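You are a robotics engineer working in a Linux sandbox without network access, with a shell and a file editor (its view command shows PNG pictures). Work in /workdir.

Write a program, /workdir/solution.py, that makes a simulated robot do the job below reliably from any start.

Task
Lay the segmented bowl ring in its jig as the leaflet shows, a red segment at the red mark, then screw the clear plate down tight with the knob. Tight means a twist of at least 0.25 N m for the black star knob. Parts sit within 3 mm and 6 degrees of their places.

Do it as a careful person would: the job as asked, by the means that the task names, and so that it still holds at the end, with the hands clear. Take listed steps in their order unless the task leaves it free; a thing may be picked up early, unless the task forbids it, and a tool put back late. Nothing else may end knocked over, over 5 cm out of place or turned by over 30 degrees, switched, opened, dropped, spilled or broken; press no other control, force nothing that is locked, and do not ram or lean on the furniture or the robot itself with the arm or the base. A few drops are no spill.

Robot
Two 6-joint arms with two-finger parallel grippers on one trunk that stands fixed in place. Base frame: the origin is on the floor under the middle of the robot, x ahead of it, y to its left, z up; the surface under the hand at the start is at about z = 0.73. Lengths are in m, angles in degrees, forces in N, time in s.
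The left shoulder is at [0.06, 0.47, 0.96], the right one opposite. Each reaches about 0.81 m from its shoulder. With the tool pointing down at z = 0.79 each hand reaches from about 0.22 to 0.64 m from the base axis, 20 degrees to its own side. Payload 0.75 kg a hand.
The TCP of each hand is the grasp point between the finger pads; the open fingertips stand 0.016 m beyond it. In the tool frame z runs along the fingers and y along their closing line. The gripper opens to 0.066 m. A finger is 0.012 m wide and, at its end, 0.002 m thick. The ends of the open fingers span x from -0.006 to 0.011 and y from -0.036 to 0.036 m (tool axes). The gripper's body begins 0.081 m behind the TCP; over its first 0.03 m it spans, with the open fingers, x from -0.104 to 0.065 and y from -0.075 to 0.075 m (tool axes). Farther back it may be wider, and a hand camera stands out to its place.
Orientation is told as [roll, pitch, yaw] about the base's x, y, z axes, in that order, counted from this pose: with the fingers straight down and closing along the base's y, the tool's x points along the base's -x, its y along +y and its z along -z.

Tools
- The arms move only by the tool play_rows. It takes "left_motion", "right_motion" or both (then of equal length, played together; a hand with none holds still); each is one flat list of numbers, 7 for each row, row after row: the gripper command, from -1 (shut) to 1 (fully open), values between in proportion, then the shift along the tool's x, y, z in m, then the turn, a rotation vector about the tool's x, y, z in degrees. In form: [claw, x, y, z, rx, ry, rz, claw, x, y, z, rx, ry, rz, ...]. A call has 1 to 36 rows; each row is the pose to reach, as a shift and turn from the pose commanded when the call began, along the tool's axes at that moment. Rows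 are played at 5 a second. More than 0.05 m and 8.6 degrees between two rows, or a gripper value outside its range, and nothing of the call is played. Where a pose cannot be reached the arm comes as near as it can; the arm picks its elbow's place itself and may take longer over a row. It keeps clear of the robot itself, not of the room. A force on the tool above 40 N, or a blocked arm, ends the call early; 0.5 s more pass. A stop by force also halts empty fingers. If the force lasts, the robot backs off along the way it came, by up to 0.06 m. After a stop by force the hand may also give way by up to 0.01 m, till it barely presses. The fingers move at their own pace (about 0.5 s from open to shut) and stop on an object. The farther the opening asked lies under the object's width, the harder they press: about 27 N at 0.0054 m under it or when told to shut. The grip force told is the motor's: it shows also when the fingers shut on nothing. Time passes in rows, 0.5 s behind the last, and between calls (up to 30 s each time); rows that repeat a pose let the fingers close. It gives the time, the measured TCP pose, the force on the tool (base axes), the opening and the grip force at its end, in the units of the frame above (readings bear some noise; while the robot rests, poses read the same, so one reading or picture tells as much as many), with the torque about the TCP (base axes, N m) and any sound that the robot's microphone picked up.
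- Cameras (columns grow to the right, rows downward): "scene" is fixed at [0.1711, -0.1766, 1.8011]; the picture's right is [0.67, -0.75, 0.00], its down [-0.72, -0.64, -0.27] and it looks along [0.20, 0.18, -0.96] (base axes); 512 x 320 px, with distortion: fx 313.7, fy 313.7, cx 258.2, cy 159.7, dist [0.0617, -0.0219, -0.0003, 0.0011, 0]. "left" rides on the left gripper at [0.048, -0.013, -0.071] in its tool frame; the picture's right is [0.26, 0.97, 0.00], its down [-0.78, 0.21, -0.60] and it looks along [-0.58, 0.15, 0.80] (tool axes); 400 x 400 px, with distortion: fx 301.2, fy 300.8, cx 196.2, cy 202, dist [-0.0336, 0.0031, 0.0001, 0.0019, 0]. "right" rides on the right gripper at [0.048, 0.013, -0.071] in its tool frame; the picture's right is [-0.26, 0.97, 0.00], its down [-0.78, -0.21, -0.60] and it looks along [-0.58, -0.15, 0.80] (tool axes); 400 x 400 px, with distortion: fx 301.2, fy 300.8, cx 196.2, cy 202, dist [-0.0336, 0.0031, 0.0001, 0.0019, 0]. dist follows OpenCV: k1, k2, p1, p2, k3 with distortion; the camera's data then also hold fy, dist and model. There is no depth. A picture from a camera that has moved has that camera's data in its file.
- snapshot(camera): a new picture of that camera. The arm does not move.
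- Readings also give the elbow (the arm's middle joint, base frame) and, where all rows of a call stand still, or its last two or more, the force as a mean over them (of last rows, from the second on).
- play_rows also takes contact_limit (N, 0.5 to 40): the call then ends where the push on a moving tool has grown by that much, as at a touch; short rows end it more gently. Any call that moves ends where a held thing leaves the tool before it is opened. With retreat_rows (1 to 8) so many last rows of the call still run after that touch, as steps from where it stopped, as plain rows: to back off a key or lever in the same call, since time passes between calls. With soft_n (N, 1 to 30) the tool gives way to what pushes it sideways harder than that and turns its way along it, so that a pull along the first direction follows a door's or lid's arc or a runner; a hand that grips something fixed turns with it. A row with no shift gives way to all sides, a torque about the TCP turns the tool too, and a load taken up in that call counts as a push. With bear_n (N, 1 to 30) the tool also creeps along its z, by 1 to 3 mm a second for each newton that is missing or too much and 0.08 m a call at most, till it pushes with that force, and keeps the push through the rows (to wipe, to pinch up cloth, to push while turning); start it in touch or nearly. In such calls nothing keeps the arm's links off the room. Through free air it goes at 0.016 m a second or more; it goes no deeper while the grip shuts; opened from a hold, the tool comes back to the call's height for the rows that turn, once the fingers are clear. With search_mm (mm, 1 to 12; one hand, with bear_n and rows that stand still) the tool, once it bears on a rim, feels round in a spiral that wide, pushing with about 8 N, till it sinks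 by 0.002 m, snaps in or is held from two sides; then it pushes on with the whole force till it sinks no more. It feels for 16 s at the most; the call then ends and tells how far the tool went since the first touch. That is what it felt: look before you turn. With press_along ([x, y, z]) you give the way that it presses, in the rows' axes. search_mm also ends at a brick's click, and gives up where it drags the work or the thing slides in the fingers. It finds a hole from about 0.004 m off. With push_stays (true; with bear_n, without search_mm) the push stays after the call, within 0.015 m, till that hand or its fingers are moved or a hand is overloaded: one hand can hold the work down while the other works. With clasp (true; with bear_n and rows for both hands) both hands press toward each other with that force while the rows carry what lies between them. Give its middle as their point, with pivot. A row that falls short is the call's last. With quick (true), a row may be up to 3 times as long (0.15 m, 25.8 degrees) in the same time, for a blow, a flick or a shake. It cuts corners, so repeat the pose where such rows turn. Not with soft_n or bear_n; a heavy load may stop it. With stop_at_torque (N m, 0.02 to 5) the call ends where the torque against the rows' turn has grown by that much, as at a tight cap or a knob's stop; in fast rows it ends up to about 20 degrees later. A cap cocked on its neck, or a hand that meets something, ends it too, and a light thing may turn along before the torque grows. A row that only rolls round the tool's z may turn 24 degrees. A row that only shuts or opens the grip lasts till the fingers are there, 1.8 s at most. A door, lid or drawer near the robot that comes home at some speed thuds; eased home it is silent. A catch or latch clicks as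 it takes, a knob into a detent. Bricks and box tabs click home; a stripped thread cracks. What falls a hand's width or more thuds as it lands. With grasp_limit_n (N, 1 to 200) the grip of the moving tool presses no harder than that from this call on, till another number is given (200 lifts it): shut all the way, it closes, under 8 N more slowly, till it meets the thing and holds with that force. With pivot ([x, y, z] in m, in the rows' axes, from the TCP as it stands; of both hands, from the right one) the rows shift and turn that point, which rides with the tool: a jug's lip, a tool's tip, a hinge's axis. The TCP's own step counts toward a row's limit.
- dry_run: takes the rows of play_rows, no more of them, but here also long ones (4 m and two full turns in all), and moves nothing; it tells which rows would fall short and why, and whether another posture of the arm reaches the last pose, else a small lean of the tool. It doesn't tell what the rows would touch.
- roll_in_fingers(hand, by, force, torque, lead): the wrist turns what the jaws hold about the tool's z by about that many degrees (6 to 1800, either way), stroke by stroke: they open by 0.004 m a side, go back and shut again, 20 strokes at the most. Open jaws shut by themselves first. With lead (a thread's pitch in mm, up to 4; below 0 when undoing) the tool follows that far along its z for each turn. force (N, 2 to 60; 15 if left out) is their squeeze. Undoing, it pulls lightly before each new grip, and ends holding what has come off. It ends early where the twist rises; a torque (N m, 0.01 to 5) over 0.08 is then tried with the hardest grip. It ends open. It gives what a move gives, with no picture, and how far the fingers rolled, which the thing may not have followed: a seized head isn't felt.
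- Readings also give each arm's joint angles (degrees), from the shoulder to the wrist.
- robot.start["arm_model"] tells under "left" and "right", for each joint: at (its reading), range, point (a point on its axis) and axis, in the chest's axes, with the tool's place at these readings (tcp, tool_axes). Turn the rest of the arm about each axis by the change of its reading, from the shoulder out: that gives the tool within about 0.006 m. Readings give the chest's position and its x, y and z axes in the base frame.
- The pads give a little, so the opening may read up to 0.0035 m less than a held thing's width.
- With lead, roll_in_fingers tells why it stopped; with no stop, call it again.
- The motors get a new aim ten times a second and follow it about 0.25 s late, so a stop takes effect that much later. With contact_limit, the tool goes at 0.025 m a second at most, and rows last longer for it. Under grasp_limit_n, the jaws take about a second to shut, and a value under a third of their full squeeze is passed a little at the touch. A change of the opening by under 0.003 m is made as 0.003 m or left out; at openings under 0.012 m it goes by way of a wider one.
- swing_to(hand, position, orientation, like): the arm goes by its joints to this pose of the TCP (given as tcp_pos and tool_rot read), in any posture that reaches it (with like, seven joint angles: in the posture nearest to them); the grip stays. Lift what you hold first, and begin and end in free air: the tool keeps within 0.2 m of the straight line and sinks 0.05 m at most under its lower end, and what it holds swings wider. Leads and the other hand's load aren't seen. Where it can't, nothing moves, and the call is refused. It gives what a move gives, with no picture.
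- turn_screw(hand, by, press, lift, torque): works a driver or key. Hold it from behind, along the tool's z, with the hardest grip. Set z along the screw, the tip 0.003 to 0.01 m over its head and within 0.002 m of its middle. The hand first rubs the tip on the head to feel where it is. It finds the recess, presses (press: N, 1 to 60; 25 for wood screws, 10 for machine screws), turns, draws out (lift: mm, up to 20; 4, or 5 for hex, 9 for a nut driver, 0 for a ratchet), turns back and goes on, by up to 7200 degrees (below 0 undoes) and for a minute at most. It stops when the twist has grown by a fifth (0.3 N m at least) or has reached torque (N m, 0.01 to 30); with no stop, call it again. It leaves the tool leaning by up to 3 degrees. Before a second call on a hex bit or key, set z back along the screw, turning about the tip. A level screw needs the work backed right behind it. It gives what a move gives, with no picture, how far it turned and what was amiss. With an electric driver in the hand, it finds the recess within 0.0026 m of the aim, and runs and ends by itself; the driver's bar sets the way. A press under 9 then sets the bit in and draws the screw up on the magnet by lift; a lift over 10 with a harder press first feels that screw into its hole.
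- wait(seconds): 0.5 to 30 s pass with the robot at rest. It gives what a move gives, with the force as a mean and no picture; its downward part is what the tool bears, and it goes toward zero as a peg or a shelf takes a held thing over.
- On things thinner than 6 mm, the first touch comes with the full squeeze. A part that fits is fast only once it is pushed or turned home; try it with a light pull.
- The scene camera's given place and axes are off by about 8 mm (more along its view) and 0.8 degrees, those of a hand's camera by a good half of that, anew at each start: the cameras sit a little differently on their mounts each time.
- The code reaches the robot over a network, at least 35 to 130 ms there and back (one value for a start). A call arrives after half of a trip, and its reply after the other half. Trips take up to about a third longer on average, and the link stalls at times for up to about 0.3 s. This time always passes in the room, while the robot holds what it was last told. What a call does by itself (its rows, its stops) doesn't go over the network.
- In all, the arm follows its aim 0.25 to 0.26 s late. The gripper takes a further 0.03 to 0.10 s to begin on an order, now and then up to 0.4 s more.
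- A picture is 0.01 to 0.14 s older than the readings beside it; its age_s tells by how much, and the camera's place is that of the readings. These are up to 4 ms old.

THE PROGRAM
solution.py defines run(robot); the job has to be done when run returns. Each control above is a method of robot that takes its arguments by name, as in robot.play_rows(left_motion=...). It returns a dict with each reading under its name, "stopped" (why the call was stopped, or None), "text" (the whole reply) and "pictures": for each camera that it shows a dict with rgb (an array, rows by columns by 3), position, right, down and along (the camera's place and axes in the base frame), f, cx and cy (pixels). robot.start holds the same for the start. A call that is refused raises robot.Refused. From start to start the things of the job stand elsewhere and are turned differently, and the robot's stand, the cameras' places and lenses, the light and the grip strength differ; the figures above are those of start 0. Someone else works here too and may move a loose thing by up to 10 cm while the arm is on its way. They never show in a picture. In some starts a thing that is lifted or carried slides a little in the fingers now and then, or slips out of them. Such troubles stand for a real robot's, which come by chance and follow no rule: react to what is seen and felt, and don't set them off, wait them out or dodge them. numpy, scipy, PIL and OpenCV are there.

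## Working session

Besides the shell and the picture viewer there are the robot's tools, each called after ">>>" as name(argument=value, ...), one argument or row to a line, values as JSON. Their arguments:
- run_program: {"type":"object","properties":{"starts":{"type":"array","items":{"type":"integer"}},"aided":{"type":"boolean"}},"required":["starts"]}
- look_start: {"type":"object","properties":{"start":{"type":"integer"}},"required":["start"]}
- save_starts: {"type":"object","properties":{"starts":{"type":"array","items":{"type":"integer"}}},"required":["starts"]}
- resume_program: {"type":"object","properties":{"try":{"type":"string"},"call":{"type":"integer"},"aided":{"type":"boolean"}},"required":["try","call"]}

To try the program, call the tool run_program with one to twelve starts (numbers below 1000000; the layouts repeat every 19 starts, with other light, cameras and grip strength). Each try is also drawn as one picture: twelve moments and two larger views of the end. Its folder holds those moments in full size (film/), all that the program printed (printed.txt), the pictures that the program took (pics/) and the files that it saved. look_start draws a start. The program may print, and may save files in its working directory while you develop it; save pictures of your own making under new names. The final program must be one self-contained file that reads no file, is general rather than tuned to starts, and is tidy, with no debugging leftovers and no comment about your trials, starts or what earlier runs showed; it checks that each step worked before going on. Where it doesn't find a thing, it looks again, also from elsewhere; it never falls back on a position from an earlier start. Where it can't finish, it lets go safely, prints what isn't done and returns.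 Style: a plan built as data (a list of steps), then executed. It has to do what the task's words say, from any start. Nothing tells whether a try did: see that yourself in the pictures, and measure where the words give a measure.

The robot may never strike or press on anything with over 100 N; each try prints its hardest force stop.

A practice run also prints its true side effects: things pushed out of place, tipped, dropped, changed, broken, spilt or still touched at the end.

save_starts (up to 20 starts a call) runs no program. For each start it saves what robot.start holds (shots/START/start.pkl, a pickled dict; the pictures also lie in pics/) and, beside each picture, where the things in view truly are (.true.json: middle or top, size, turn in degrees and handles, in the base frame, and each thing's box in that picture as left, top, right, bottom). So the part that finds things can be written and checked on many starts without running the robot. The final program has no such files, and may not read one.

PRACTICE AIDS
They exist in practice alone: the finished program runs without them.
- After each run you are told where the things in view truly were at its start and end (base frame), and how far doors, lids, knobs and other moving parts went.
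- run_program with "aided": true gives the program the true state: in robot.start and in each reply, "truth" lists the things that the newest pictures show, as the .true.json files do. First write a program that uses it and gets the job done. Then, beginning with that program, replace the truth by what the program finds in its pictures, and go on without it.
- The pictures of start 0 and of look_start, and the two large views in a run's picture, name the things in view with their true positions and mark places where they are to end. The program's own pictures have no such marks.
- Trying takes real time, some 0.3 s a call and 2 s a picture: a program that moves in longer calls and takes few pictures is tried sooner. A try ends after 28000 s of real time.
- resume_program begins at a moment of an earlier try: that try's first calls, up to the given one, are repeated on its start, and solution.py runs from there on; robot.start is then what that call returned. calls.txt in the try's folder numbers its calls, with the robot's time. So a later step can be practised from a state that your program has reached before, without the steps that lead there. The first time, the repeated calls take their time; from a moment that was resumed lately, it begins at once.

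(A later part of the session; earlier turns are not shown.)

```bash
cd /workdir && wc -l src/*.py && ls runs | tail -30
```

```text
  200 src/10_geometry.py
  358 src/20_vision.py
   95 src/30_kinematics.py
  135 src/40_bench.py
  208 src/50_arm.py
  222 src/60_planning.py
  455 src/70_job.py
 1673 total
026_start39
026_start40
026_start41
026_start42
026_start43
026_start44
026_start45
026_start46
026_start47
026_start48
026_start49
027_start45
028_start45
029_start45
030_start46
031_start46
032_start46
033_start46
034_start39
035_start39
036_start21
036_start26
036_start29
036_start50
036_start51
036_start52
036_start53
036_start54
036_start55
036_start56
```

```bash
cd /workdir && cat src/10_geometry.py src/2*.py
```

```text
"""Lay the segmented ring in its jig and clamp it with the clear plate and the star knob.

All places are kept in the jig's frame: origin on the bench under the stud, z up, the red
mark on -x. Each arm is calibrated against the jig with its own camera. Poses are 4x4
matrices, lengths metres and angles radians.
"""
from contextlib import suppress
from dataclasses import dataclass, field
from functools import cache
from itertools import chain, combinations, groupby, product

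import cv2
import numpy as np
from scipy.ndimage import gaussian_filter1d, maximum_filter, maximum_filter1d, minimum_filter1d
from scipy.optimize import least_squares
from scipy.spatial import ConvexHull
from scipy.spatial.transform import Rotation

DEG = np.pi / 180
MM = 0.001
UP = np.array([0.0, 0.0, 1.0])

# The kit.
BENCH_Z = 0.73
BOARD_HALF, BOARD_TOP, RIM_TOP = 104.7 * MM, 15 * MM, 21 * MM
DISC, RIM_INNER, RIM_OUTER, CHAMFER = 48.5 * MM, 75.5 * MM, 85.1 * MM, 1.5 * MM
MARK = np.array([[-86.5, 0, 15], [-102, 10.5, 15], [-102, -10.5, 15]]) * MM
STUD_RADIUS, STUD_TOP = 4 * MM, 71.3 * MM
SEG_LONG, SEG_SHORT, SEG_WIDTH, SEG_HEIGHT = 39.7 * MM, 25.8 * MM, 26 * MM, 22 * MM
RING_RADIUS, RING_TOP = (DISC + RIM_INNER) / 2, BOARD_TOP + SEG_HEIGHT
PLATE_RADIUS, SHEET, HUB_RADIUS, HUB_TOP = 76.5 * MM, 4 * MM, 19 * MM, 24 * MM
KNOB_RADIUS, KNOB_LOBE, KNOB_HEIGHT = 18.9 * MM, 1.85 * MM, 24 * MM
KNOB_START, KNOB_END, PITCH = STUD_TOP - 3.3 * MM, RING_TOP + HUB_TOP, 1.25 * MM
TIGHT = 0.45  # N m; the task asks for 0.25 at least


class Trouble(Exception):
    """A step did not work out."""


class Stopped(Trouble):
    """The robot ended a motion early."""


# ---------------------------------------------------------------- geometry

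def pose(rotation=None, position=(0, 0, 0)):
    out = np.eye(4)
    if rotation is not None:
        out[:3, :3] = rotation
    out[:3, 3] = position
    return out


def shift(x, y, z):
    return pose(position=(x, y, z))


def turn(axis, angle):
    """Rotation about the x, y or z axis (0, 1 or 2)."""
    i, j = (axis + 1) % 3, (axis + 2) % 3
    out = np.eye(4)
    out[i, i] = out[j, j] = np.cos(angle)
    out[j, i] = np.sin(angle)
    out[i, j] = -out[j, i]
    return out


def inverse(frame):
    return pose(frame[:3, :3].T, -frame[:3, :3].T @ frame[:3, 3])


def carry(frame, points):
    return np.asarray(points) @ frame[:3, :3].T + frame[:3, 3]


def nudged(frame, step):
    """The frame turned about its origin by step[:3] and shifted by step[3:], in outer axes."""
    return pose(cv2.Rodrigues(np.array(step[:3], float))[0] @ frame[:3, :3], frame[:3, 3] + step[3:])


def gap(target, frame):
    """The step that nudges frame onto target."""
    spin = Rotation.from_matrix(target[:3, :3] @ frame[:3, :3].T).as_rotvec()
    return np.r_[spin, target[:3, 3] - frame[:3, 3]]


def raised(frame, height):
    return shift(0, 0, height) @ frame


def heading(frame):
    return np.arctan2(frame[1, 0], frame[0, 0])


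def wrap(angle, period=2 * np.pi):
    return (angle + period / 2) % period - period / 2


def unit(vectors):
    return vectors / (np.linalg.norm(vectors, axis=-1, keepdims=True) + 1e-12)


def spread(angle, length):
    """Covariance of a step, from its deviations in angle and in length (one or three each)."""
    return np.diag(np.r_[np.broadcast_to(angle, 3), np.broadcast_to(length, 3)] ** 2)


def polygon(apothem, z, sides=12):
    angles = (np.arange(sides) - 0.5) * 2 * np.pi / sides
    radius = apothem / np.cos(np.pi / sides)
    return np.c_[radius * np.cos(angles), radius * np.sin(angles), np.full(sides, z)]


def star(radius, lobe, z, count):
    """Points round a circle, or round five lobes that stand out from it."""
    angles = np.arange(count) * 2 * np.pi / count
    radii = radius + lobe * np.cos(5 * angles)
    return np.c_[radii * np.cos(angles), radii * np.sin(angles), np.full(count, z)]


def along(lines, count, margin=0.12):
    """Points and unit tangents spread over straight lines, given as pairs of ends."""
    lines = np.asarray(lines, float).reshape(-1, 2, 3)
    share = np.linspace(margin, 1 - margin, count)[None, :, None]
    points = lines[:, :1] * (1 - share) + lines[:, 1:] * share
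    return points.reshape(-1, 3), np.repeat(unit(lines[:, 1] - lines[:, 0]), count, axis=0)


def loop(corners):
    return np.stack([corners, np.roll(corners, -1, axis=0)], axis=1)


def cloud(corners, pitch):
    """Points spread along all lines between the corners of a body."""
    lines = corners[np.array(list(combinations(range(len(corners)), 2)))]
    points = along(lines, int(np.ptp(corners, axis=0).max() / pitch) + 2, 0)[0]
    return points[np.unique(np.round(points / (pitch / 2)), axis=0, return_index=True)[1]]


class Solid:
    """A convex body, for telling what is hidden and what would collide."""

    def __init__(self, corners, planes=None):
        self.corners = np.asarray(corners, float)
        self.planes = np.unique(ConvexHull(self.corners).equations.round(7), axis=0) if planes is None else planes

    def at(self, frame):
        normals = self.planes[:, :3] @ frame[:3, :3].T
        return Solid(carry(frame, self.corners), np.c_[normals, self.planes[:, 3] - normals @ frame[:3, 3]])

    def distance(self, points):
        return (points @ self.planes[:, :3].T + self.planes[:, 3]).max(axis=-1)

    def hides(self, eye, points, margin):
        """Which lines of sight from eye to points pass through the body, grown by margin."""
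        outside = self.planes[:, :3] @ eye + self.planes[:, 3] - margin
        rate = (points - eye) @ self.planes[:, :3].T
        crossing = -outside / np.where(abs(rate) < 1e-12, 1e-12, rate)
        enter = np.where(rate < 0, crossing, 0).max(axis=1)
        leave = np.where(rate >= 0, crossing, 1).min(axis=1)
        return np.maximum(enter, 0) < np.minimum(leave, 1)


def prism(apothem, low, high, sides=12):
    return Solid(np.r_[polygon(apothem, low, sides), polygon(apothem, high, sides)])


def block(xs, ys, zs):
    return Solid(np.array(list(product(xs, ys, zs))) * MM)


# A segment's frame is at its middle, with y toward its short face.
TRAPEZOID = np.array([[-SEG_LONG, -SEG_WIDTH], [SEG_LONG, -SEG_WIDTH],
                      [SEG_SHORT, SEG_WIDTH], [-SEG_SHORT, SEG_WIDTH]]) / 2
SEGMENT = Solid([[*corner, z * SEG_HEIGHT / 2] for z in (-1, 1) for corner in TRAPEZOID])
SEGMENT_FACES = [(3, 2, 1, 0), (4, 5, 6, 7), (0, 1, 5, 4), (1, 2, 6, 5), (2, 3, 7, 6), (3, 0, 4, 7)]
BOARD = prism(BOARD_HALF, 0, BOARD_TOP, 4)
RIM = prism(RIM_OUTER, 0, RIM_TOP)
STUD = prism(STUD_RADIUS, RIM_TOP, STUD_TOP, 8)

# The frames of plate and knob are in the middle of their undersides; a lobe of the knob lies on x.
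PLATE = [prism(PLATE_RADIUS, 0, SHEET, 24), prism(HUB_RADIUS, 0, HUB_TOP, 16)]
KNOB = [Solid(np.r_[star(KNOB_RADIUS, KNOB_LOBE, 0, 20), star(KNOB_RADIUS, KNOB_LOBE, KNOB_HEIGHT, 20)])]

# One finger in the tool's frame, with y counted outward from the face that grips.
FINGER = np.array([[-1.4, 0.2, 16.1], [8.1, 0.2, 16.1], [8.1, 2.2, 16.1], [-1.4, 2.2, 16.1],
                   [-24.6, 6.5, -46], [20.6, 6.5, -46], [20.6, 29.5, -46], [-24.6, 29.5, -46]]) * MM
KNUCKLE = block((-24, 21), (6.5, 29), (-62, -38)).corners
FINGERTIP = np.array([3.3, 0, 16]) * MM


def both_fingers(points, opening):
    return [(points + [0, opening / 2, 0]) * [1, side, 1] for side in (-1, 1)]


def slot_pose(slot):
    """Where the segment of a slot belongs; slots count from the red mark."""
    return turn(2, np.pi + slot * 30 * DEG) @ shift(RING_RADIUS, 0, BOARD_TOP + SEG_HEIGHT / 2) @ turn(2, np.pi / 2)


# ---------------------------------------------------------------- pictures

def camera_pose(picture):
    axes = np.array([picture["right"], picture["down"], picture["along"]], float).T
    return pose(Rotation.from_matrix(axes).as_matrix(), picture["position"])


class View:
    """A picture with its lens, its camera's pose and the fingers that stand in it."""

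    def __init__(self, picture, frame, bench_hue=None):
        self.picture, self.rgb = picture, np.asarray(picture["rgb"], np.float32)
        self.focal = np.array([picture["f"], picture.get("fy", picture["f"])])
        self.middle = np.array([picture["cx"], picture["cy"]])
        self.lens = np.array(picture.get("dist", np.zeros(5)), float)
        self.frame, self.bench_hue = frame, bench_hue
        self.covered = np.zeros(self.rgb.shape[:2], np.uint8)

    @property
    def eye(self):
        return self.frame[:3, 3]

    def project(self, points):
        local = (np.asarray(points) - self.eye) @ self.frame[:3, :3]
        depth = np.maximum(local[..., 2], 2 * MM)
        x, y = local[..., 0] / depth, local[..., 1] / depth
        k1, k2, p1, p2, k3 = self.lens
        r2 = np.minimum(x * x + y * y, 1.5)
        radial = 1 + r2 * (k1 + r2 * (k2 + r2 * k3))
        return np.stack([x * radial + 2 * p1 * x * y + p2 * (r2 + 2 * x * x),
                         y * radial + 2 * p2 * x * y + p1 * (r2 + 2 * y * y)], -1) * self.focal + self.middle

    def outline(self, corners):
        """The pixels that a convex body covers."""
        mask = np.zeros_like(self.covered)
        pixels = np.clip(self.project(corners), -5000, 5000)
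        cv2.fillConvexPoly(mask, cv2.convexHull(np.round(pixels).astype(np.int32)), 1)
        return mask

    def cover_fingers(self, tool, opening, margin):
        for corners in both_fingers(FINGER, opening) + both_fingers(KNUCKLE, opening):
            self.covered |= self.outline(carry(tool, corners))
        self.covered = cv2.dilate(self.covered, cv2.getStructuringElement(cv2.MORPH_ELLIPSE, (2 * margin + 1,) * 2))

    def shows(self, points, blockers=()):
        """Which points lie in the picture and behind neither a finger nor a blocker."""
        pixels = np.round(self.project(points)).astype(int)
        limit = np.array(self.covered.shape[::-1]) - 4
        seen = ((pixels >= 3) & (pixels <= limit)).all(axis=-1) & ((points - self.eye) @ self.frame[:3, 2] > 0.02)
        pixels = np.clip(pixels, 0, limit)
        seen &= self.covered[pixels[..., 1], pixels[..., 0]] == 0
        for solid in blockers:
            seen &= ~solid.hides(self.eye, points, 0.7 * MM)
        return seen

    def sample(self, pixels):
        pixels = np.clip(pixels, -10, 5000).astype(np.float32)
        return cv2.remap(self.rgb, pixels[..., 0], pixels[..., 1], cv2.INTER_LINEAR, borderMode=cv2.BORDER_REPLICATE)

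    def colour(self, points, blockers=()):
        """Median colour at those of the points that show, or None."""
        points = points[self.shows(points, blockers)]
        return np.median(self.sample(self.project(points)[None])[0], axis=0) if len(points) >= 4 else None

    def from_above(self, centre, half, z, step):
        """The picture laid on a level plane: grid points, their colours, and which of them show."""
        ticks = np.arange(-half, half + step / 2, step)
        grid = np.stack(np.broadcast_arrays(centre[0] + ticks[:, None], centre[1] + ticks, z), -1)
        return grid, self.sample(self.project(grid)), self.shows(grid)


def warmth(colour):
    return np.log((colour[..., 0] + 4) / (colour[..., 1] + 4))


def contrast(slope, colour):
    """Strength of a colour step: against the local brightness, with changes of hue counted extra."""
    hue = slope - colour * (slope.sum(-1, keepdims=True) / (colour.sum(-1, keepdims=True) + 1))
    return (np.linalg.norm(slope, axis=-1) + 2 * np.linalg.norm(hue, axis=-1)) / (colour.mean(-1) + 30)


def find_edges(view, points, tangents, falls, reach):
    """Look across each projected edge point for a colour step.

    falls gives for each point the colour weights that drop toward the edge's right hand side,
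    seen along its tangent; zeros accept any step. Returns pixels, normals and which were found.
    """
    pixels = view.project(points)
    lengthwise = unit(view.project(points + tangents * 0.2 * MM) - pixels)
    normals = np.c_[-lengthwise[:, 1], lengthwise[:, 0]]
    offsets = np.arange(-reach - 2.5, reach + 2.6, 0.5)
    line = pixels[:, None] + normals[:, None] * offsets[:, None]
    profile = sum(view.sample(line + lengthwise[:, None] * k) for k in (-2, -1, 0, 1, 2)) / 5
    slope = gaussian_filter1d(profile, 1.7, axis=1, order=1, mode="nearest") * 4
    signed = -2 * np.einsum("nsc,nc->ns", slope, falls) / (profile.mean(axis=(1, 2))[:, None] + 30)
    level = gaussian_filter1d(profile, 6, axis=1, mode="nearest")
    strength = np.where(falls.any(axis=1)[:, None], signed, contrast(slope, level))[:, 4:-4]
    offsets = offsets[4:-4]
    peaks = (strength[:, 1:-1] >= strength[:, :-2]) & (strength[:, 1:-1] > strength[:, 2:]) & (strength[:, 1:-1] > 0.11)
    merit = np.sqrt(np.maximum(strength[:, 1:-1], 0)) * np.exp(-0.5 * (offsets[1:-1] / reach) ** 2) * peaks
    best = merit.argmax(axis=1) + 1
    before, top, after = (strength[np.arange(len(points)), best + k] for k in (-1, 0, 1))
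    fine = np.clip(0.5 * (before - after) / np.minimum(before - 2 * top + after, -1e-9), -1, 1)
    return pixels + normals * (offsets[best] + 0.5 * fine)[:, None], normals, peaks.any(axis=1)


@dataclass
class Fit:
    frame: np.ndarray
    covariance: np.ndarray
    hits: int
    share: float


def fit_body(view, edges_of, guess, prior, reaches, blockers=()):
    """Pose of a known body from its edges in a picture, starting from a guess with covariance prior.

    edges_of(eye) gives points, tangents and falls, all in the body's frame.
    """
    frame, stiffness = guess, np.linalg.inv(prior)
    for reach in reaches:
        local, tangents, falls = edges_of(carry(inverse(frame), view.eye))
        seen = view.shows(carry(frame, local), blockers)
        if seen.sum() < 8:
            return Fit(guess, prior, 0, 0.0)
        pixels, normals, found = find_edges(view, carry(frame, local[seen]), tangents[seen] @ frame[:3, :3].T,
                                            falls[seen], reach)
        local, pixels, normals = local[seen][found], pixels[found], normals[found]
        for scale in (reach / 2, reach / 3, reach / 4, reach / 4):
            points = carry(frame, local)
            projected = view.project(points)
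            misses = ((pixels - projected) * normals).sum(axis=1)
            rates = np.stack([((view.project(points + axis * 1e-5) - projected) * normals).sum(axis=1) / 1e-5
                              for axis in np.eye(3)], axis=1)
            jacobian = np.c_[np.cross(points - frame[:3, 3], rates), rates]
            weights = 1 / (1 + (misses / scale) ** 2) ** 2 / (2 * scale) ** 2
            information = jacobian.T * weights @ jacobian + stiffness
            pull = jacobian.T @ (weights * misses) + stiffness @ gap(guess, frame)
            frame = nudged(frame, np.linalg.solve(information, pull))
    hits = int((abs(misses) < max(0.9, 0.55 * MM * view.focal[0] / np.linalg.norm(frame[:3, 3] - view.eye))).sum())
    return Fit(frame, np.linalg.inv(information), hits, hits / seen.sum())


def edge_set(*groups):
    """Join (points, tangents, fall) groups."""
    return (np.concatenate([g[0] for g in groups]), np.concatenate([g[1] for g in groups]),
            np.concatenate([np.tile(np.array(g[2], float), (len(g[0]), 1)) for g in groups]))


ANY, RED, GREEN, BLUE = (0, 0, 0), (1, 0, 0), (0, 1, 0), (0, 0, 1)


def jig_edges(eye):
    disc, tangents = along(loop(polygon(DISC, RIM_TOP - CHAMFER)), 6)
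    sight = eye - disc
    far = (sight * np.cross(tangents, UP)).sum(axis=1) < -0.8 * sight[:, 2]
    disc[far] = along(loop(polygon(DISC - CHAMFER, RIM_TOP)), 6)[0][far]
    return edge_set((*along(loop(polygon(RIM_OUTER, RIM_TOP + 0.2 * MM)), 10), BLUE),
                    (*along(loop(polygon(BOARD_HALF, BOARD_TOP, 4)), 40, 0.03), RED),
                    (disc, tangents, BLUE), (*along(loop(MARK[::-1]), 4, 0.25), GREEN))


def facing(corners, face, eye):
    """The cosine between a face's normal and its line to the eye."""
    a, b, c = corners[list(face[:3])]
    return unit(np.cross(b - a, c - b)) @ unit(eye - a)


def segment_edges(eye):
    """The outline, and the edges between faces that both show well. From afar, faces seen edge-on do not show."""
    cosines, least = {}, np.clip(1.5 * (np.linalg.norm(eye) - 0.1), 0, 0.18)
    for face in SEGMENT_FACES:
        for pair in loop(face):
            cosines.setdefault(tuple(sorted(pair)), []).append(facing(SEGMENT.corners, face, eye))
    pairs = [pair for pair, both in cosines.items() if min(both) < least < max(both) or min(both) > max(least, 0.12)]
    return edge_set((*along(SEGMENT.corners[np.array(pairs)], 13), ANY))


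def curve(corners):
    return along(loop(corners), 1, 0.5)


def plate_edges(eye):
    return edge_set((*curve(star(HUB_RADIUS - 0.7 * MM, 0, HUB_TOP, 72)), ANY),
                    (*curve(star(4.6 * MM, 0, HUB_TOP, 20)[::-1]), GREEN))


def knob_edges(eye):
    """The outline of the head's top: past its bevel on the near side, at the bevel's ridge on the far side."""
    points, tangents = curve(star(KNOB_RADIUS, KNOB_LOBE, KNOB_HEIGHT - 1.5 * MM, 80))
    sight = eye - points
    far = (sight * np.cross(tangents, UP)).sum(axis=1) < -0.8 * sight[:, 2]
    points[far] = curve(star(KNOB_RADIUS - 1.2 * MM, KNOB_LOBE, KNOB_HEIGHT, 80))[0][far]
    return edge_set((points, tangents, ANY))


def finger_edges(opening):
    """The outline of the open fingers against whatever lies behind them."""
    def edges_of(eye):
        groups = []
        for corners, order in zip(both_fingers(FINGER, opening), (1, -1)):
            faces = [face[::order] for face in SEGMENT_FACES]
            pairs = {tuple(pair) for face in faces if facing(corners, face, eye) > 0.08 for pair in loop(face)}
            for a, b in sorted(pair for pair in pairs if pair[::-1] not in pairs and min(pair) < 4):
                groups.append((*along(corners[[b, a]], 5 if max(a, b) < 4 else 30, 0.05), GREEN))
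        return edge_set(*groups)
    return edges_of


# ---------------------------------------------------------------- finding things

def spot_jig(view, centre, half, z):
    """Rough pose of the jig from its white disc and rim and its red mark, with a score; z is the bench's height."""
    step = 2 * MM
    grid, colours, seen = view.from_above(centre, half, z + RIM_TOP, step)
    light = np.log(cv2.GaussianBlur(colours, (0, 0), 0.6) + 4)
    blueness = np.clip(2 * light[..., 2] - light[..., 0] - light[..., 1], -2, 2)
    radius = np.hypot(*np.mgrid[-51:52, -51:52]) * step

    def ring_mean(image, inner, outer):
        ring = ((radius >= inner) & (radius < outer)).astype(np.float32)
        total, count = (cv2.filter2D(part.astype(np.float32), -1, ring, borderType=cv2.BORDER_CONSTANT)
                        for part in (image * seen, seen))
        return np.where(count > 0.35 * ring.sum(), total / np.maximum(count, 1), np.nan)

    bands = [(0.015, DISC), (DISC + 0.004, RIM_INNER - 0.002), (RIM_INNER + 0.002, RIM_OUTER + 0.001), (0.09, 0.102)]
    disc, channel, rim, board = (ring_mean(blueness + 0.5 * light[..., 2], *band) for band in bands)
    score = np.nan_to_num(np.minimum(disc, rim) - np.maximum(channel, board), nan=-1)
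    peak = np.unravel_index(score.argmax(), score.shape)
    offsets = grid[..., :2] - grid[peak][:2]
    redness = cv2.GaussianBlur(warmth(colours) * seen * (colours[..., 0] > 60), (0, 0), 1.5)
    redness *= abs(np.linalg.norm(offsets, axis=-1) - 0.097) < 0.01
    mark = np.unravel_index(redness.argmax(), redness.shape)
    frame = shift(*grid[peak][:2], z) @ turn(2, np.arctan2(-offsets[mark][1], -offsets[mark][0]))
    return frame, score[peak], redness[mark] > 0.55


def hue(colour):
    light = np.log(colour + 4)
    return light[..., ::2] - light[..., 1:2]


def bench_hue(view):
    """The bench's hue in a picture that shows much of it: that of the greenest share."""
    smooth = cv2.blur(view.rgb, (7, 7))
    colours = smooth[(view.covered == 0) & (smooth[..., 1] > 35)]
    return np.median(hue(colours[warmth(colours) <= np.percentile(warmth(colours), 25)]), axis=0)


def like_bench(view, colours):
    return (np.linalg.norm(hue(colours) - view.bench_hue, axis=-1) < 0.09) & (colours[..., 1] > 25)


def within(outline, *shares):
    """Points on copies of an outline that are scaled about its middle."""
    middle, points = outline.mean(axis=0), along(loop(outline), max(16 // len(outline), 1))[0]
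    return np.concatenate([middle + (points - middle) * share for share in shares])


def tell_segment(view, top, blockers):
    """'red', 'dark' or 'pale' by the colour within the outline top, or None if that is no wood."""
    inside = view.colour(within(top, 0.3, 0.7), blockers)
    if inside is None:
        return None
    red, blue = hue(inside) - view.bench_hue
    if red < 0.18 or red - blue < 0.3:
        return None
    return "red" if red + blue > 0.66 else "dark" if red + blue > 0.26 else "pale"


def tell_plate(view, top, blockers):
    hole, steel = view.colour(within(top, 0.08, 0.15), blockers), view.colour(within(top, 0.5, 0.8), blockers)
    plain = hole is not None and steel is not None and warmth(steel) - view.bench_hue[0] < 0.45
    return "plate" if plain and hole[1] < 0.7 * steel[1] else None


def tell_knob(view, top, blockers):
    inside, around = view.colour(within(top, 0.3, 0.7), blockers), view.colour(within(top, 1.5, 1.9), blockers)
    plain = inside is not None and around is not None and 0.05 < warmth(inside) - view.bench_hue[0] < 0.42
    return "knob" if plain and inside[1] < 1.1 * around[1] else None


@dataclass(eq=False)
class Model:
    """A kind of part as it rests on a level surface: its pose over the origin, and how it shows."""
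    shape: list
    rest: np.ndarray
    top: np.ndarray
    period: float
    edges_of: object
    tell: object

    @property
    def radius(self):
        return max(np.linalg.norm(solid.corners[:, :2], axis=1).max() for solid in self.shape)


def resting_segment(rest):
    corners = carry(rest, SEGMENT.corners)
    top = max(SEGMENT_FACES, key=lambda face: corners[list(face), 2].mean())
    return Model([SEGMENT], raised(rest, -corners[:, 2].min()), SEGMENT.corners[list(top)], 360 * DEG, segment_edges, tell_segment)


UPRIGHT = resting_segment(np.eye(4))
FLAT_PLATE = Model(PLATE, np.eye(4), star(HUB_RADIUS - 0.7 * MM, 0, HUB_TOP, 16), DEG, plate_edges, tell_plate)
STANDING_KNOB = Model(KNOB, np.eye(4), star(KNOB_RADIUS, KNOB_LOBE, KNOB_HEIGHT - MM, 20), 72 * DEG, knob_edges, tell_knob)
MODELS = {"red": UPRIGHT, "dark": UPRIGHT, "pale": UPRIGHT, "plate": FLAT_PLATE, "knob": STANDING_KNOB}
TOPPLED = {UPRIGHT: [resting_segment(rest) for rest in
                     (turn(0, 90 * DEG), turn(0, -90 * DEG), turn(1, 90 * DEG) @ turn(2, -15 * DEG))]}
LEVEL, ASKEW = spread((0.5 * DEG, 0.5 * DEG, 10 * DEG), (4 * MM, 4 * MM, 1.5 * MM)), spread(10 * DEG, 8 * MM)


def match_outline(view, centre, half, outline, period):
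    """Places and headings where a level outline shows best, as (score, x, y, heading)."""
    step = 1.25 * MM
    grid, colours, seen = view.from_above(centre, half, outline[:, 2].mean(), step)
    colours = cv2.GaussianBlur(colours, (0, 0), 0.8)
    level = cv2.GaussianBlur(colours, (0, 0), 2)
    slopes = np.gradient(colours, axis=(0, 1))
    inner = cv2.erode(seen.astype(np.uint8), np.ones((3, 3))) > 0
    sharp = [np.minimum(contrast(slopes[0] * np.cos(a) + slopes[1] * np.sin(a), level), 3) for a in np.arange(24) * 7.5 * DEG]
    sharp = [cv2.dilate(np.where(inner, np.clip((sharp[k] - sharp[k - 12]) / 0.2, 0, 1), 0.3).astype(np.float32),
                        np.ones((2, 2))) for k in range(24)]
    best, best_heading = np.zeros((2, *seen.shape), np.float32)
    for angle in np.arange(0, period - 1e-6, 7.5 * DEG):
        points, tangents = along(loop(carry(turn(2, angle), outline)), 20 // len(outline), 0.12 if len(outline) < 8 else 0.5)
        across = np.round(np.arctan2(-tangents[:, 0], tangents[:, 1]) / (7.5 * DEG)).astype(int) % 24
        votes = np.array([np.roll(sharp[k], -np.round(p[:2] / step).astype(int), (0, 1)) for p, k in zip(points, across)])
        sides = votes.reshape(4, -1, *seen.shape).mean(axis=1)
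        score = 0.7 * sides.mean(axis=0) + 0.3 * sides.min(axis=0)
        best_heading[score > best] = angle
        best = np.maximum(best, score)
    best += 0.02 * cv2.GaussianBlur(best, (0, 0), 1.5)
    peaks = np.argwhere((best == maximum_filter(best, 9)) & (best > 0.45) & seen)
    return sorted(((best[i, j], *grid[i, j, :2], best_heading[i, j]) for i, j in peaks), reverse=True)


def likely_poses(view, centre, half, model, floor):
    """Poses, the likeliest first, in which a part may rest as in model at the height floor."""
    rest = raised(model.rest, floor)
    return [shift(x, y, 0) @ turn(2, angle) @ rest
            for _, x, y, angle in match_outline(view, centre, half, carry(rest, model.top), model.period)[:40]]


def find_parts(view, model, guesses, prior, blockers):
    """The parts that show near the guessed poses, as (fit, kind)."""
    found = []
    for guess, doubt in product(guesses, (3 * MM, 5 * MM)):
        known = any(fit.share > 0.85 and np.linalg.norm(gap(fit.frame, guess)[3:]) < 12 * MM for fit, _ in found)
        if not known and model.tell(view, carry(guess, model.top), blockers):
            scale = view.focal[0] / np.linalg.norm(guess[:3, 3] - view.eye)
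            fit = fit_body(view, model.edges_of, guess, prior,
                           np.maximum(np.array([doubt, 2.4 * MM, 1.6 * MM]) * scale, (4, 3, 2)), blockers)
            kind = model.tell(view, carry(fit.frame, model.top), blockers)
            if kind and fit.hits >= 38 and fit.share > 0.7:
                found.append((fit, kind))
    return found
```

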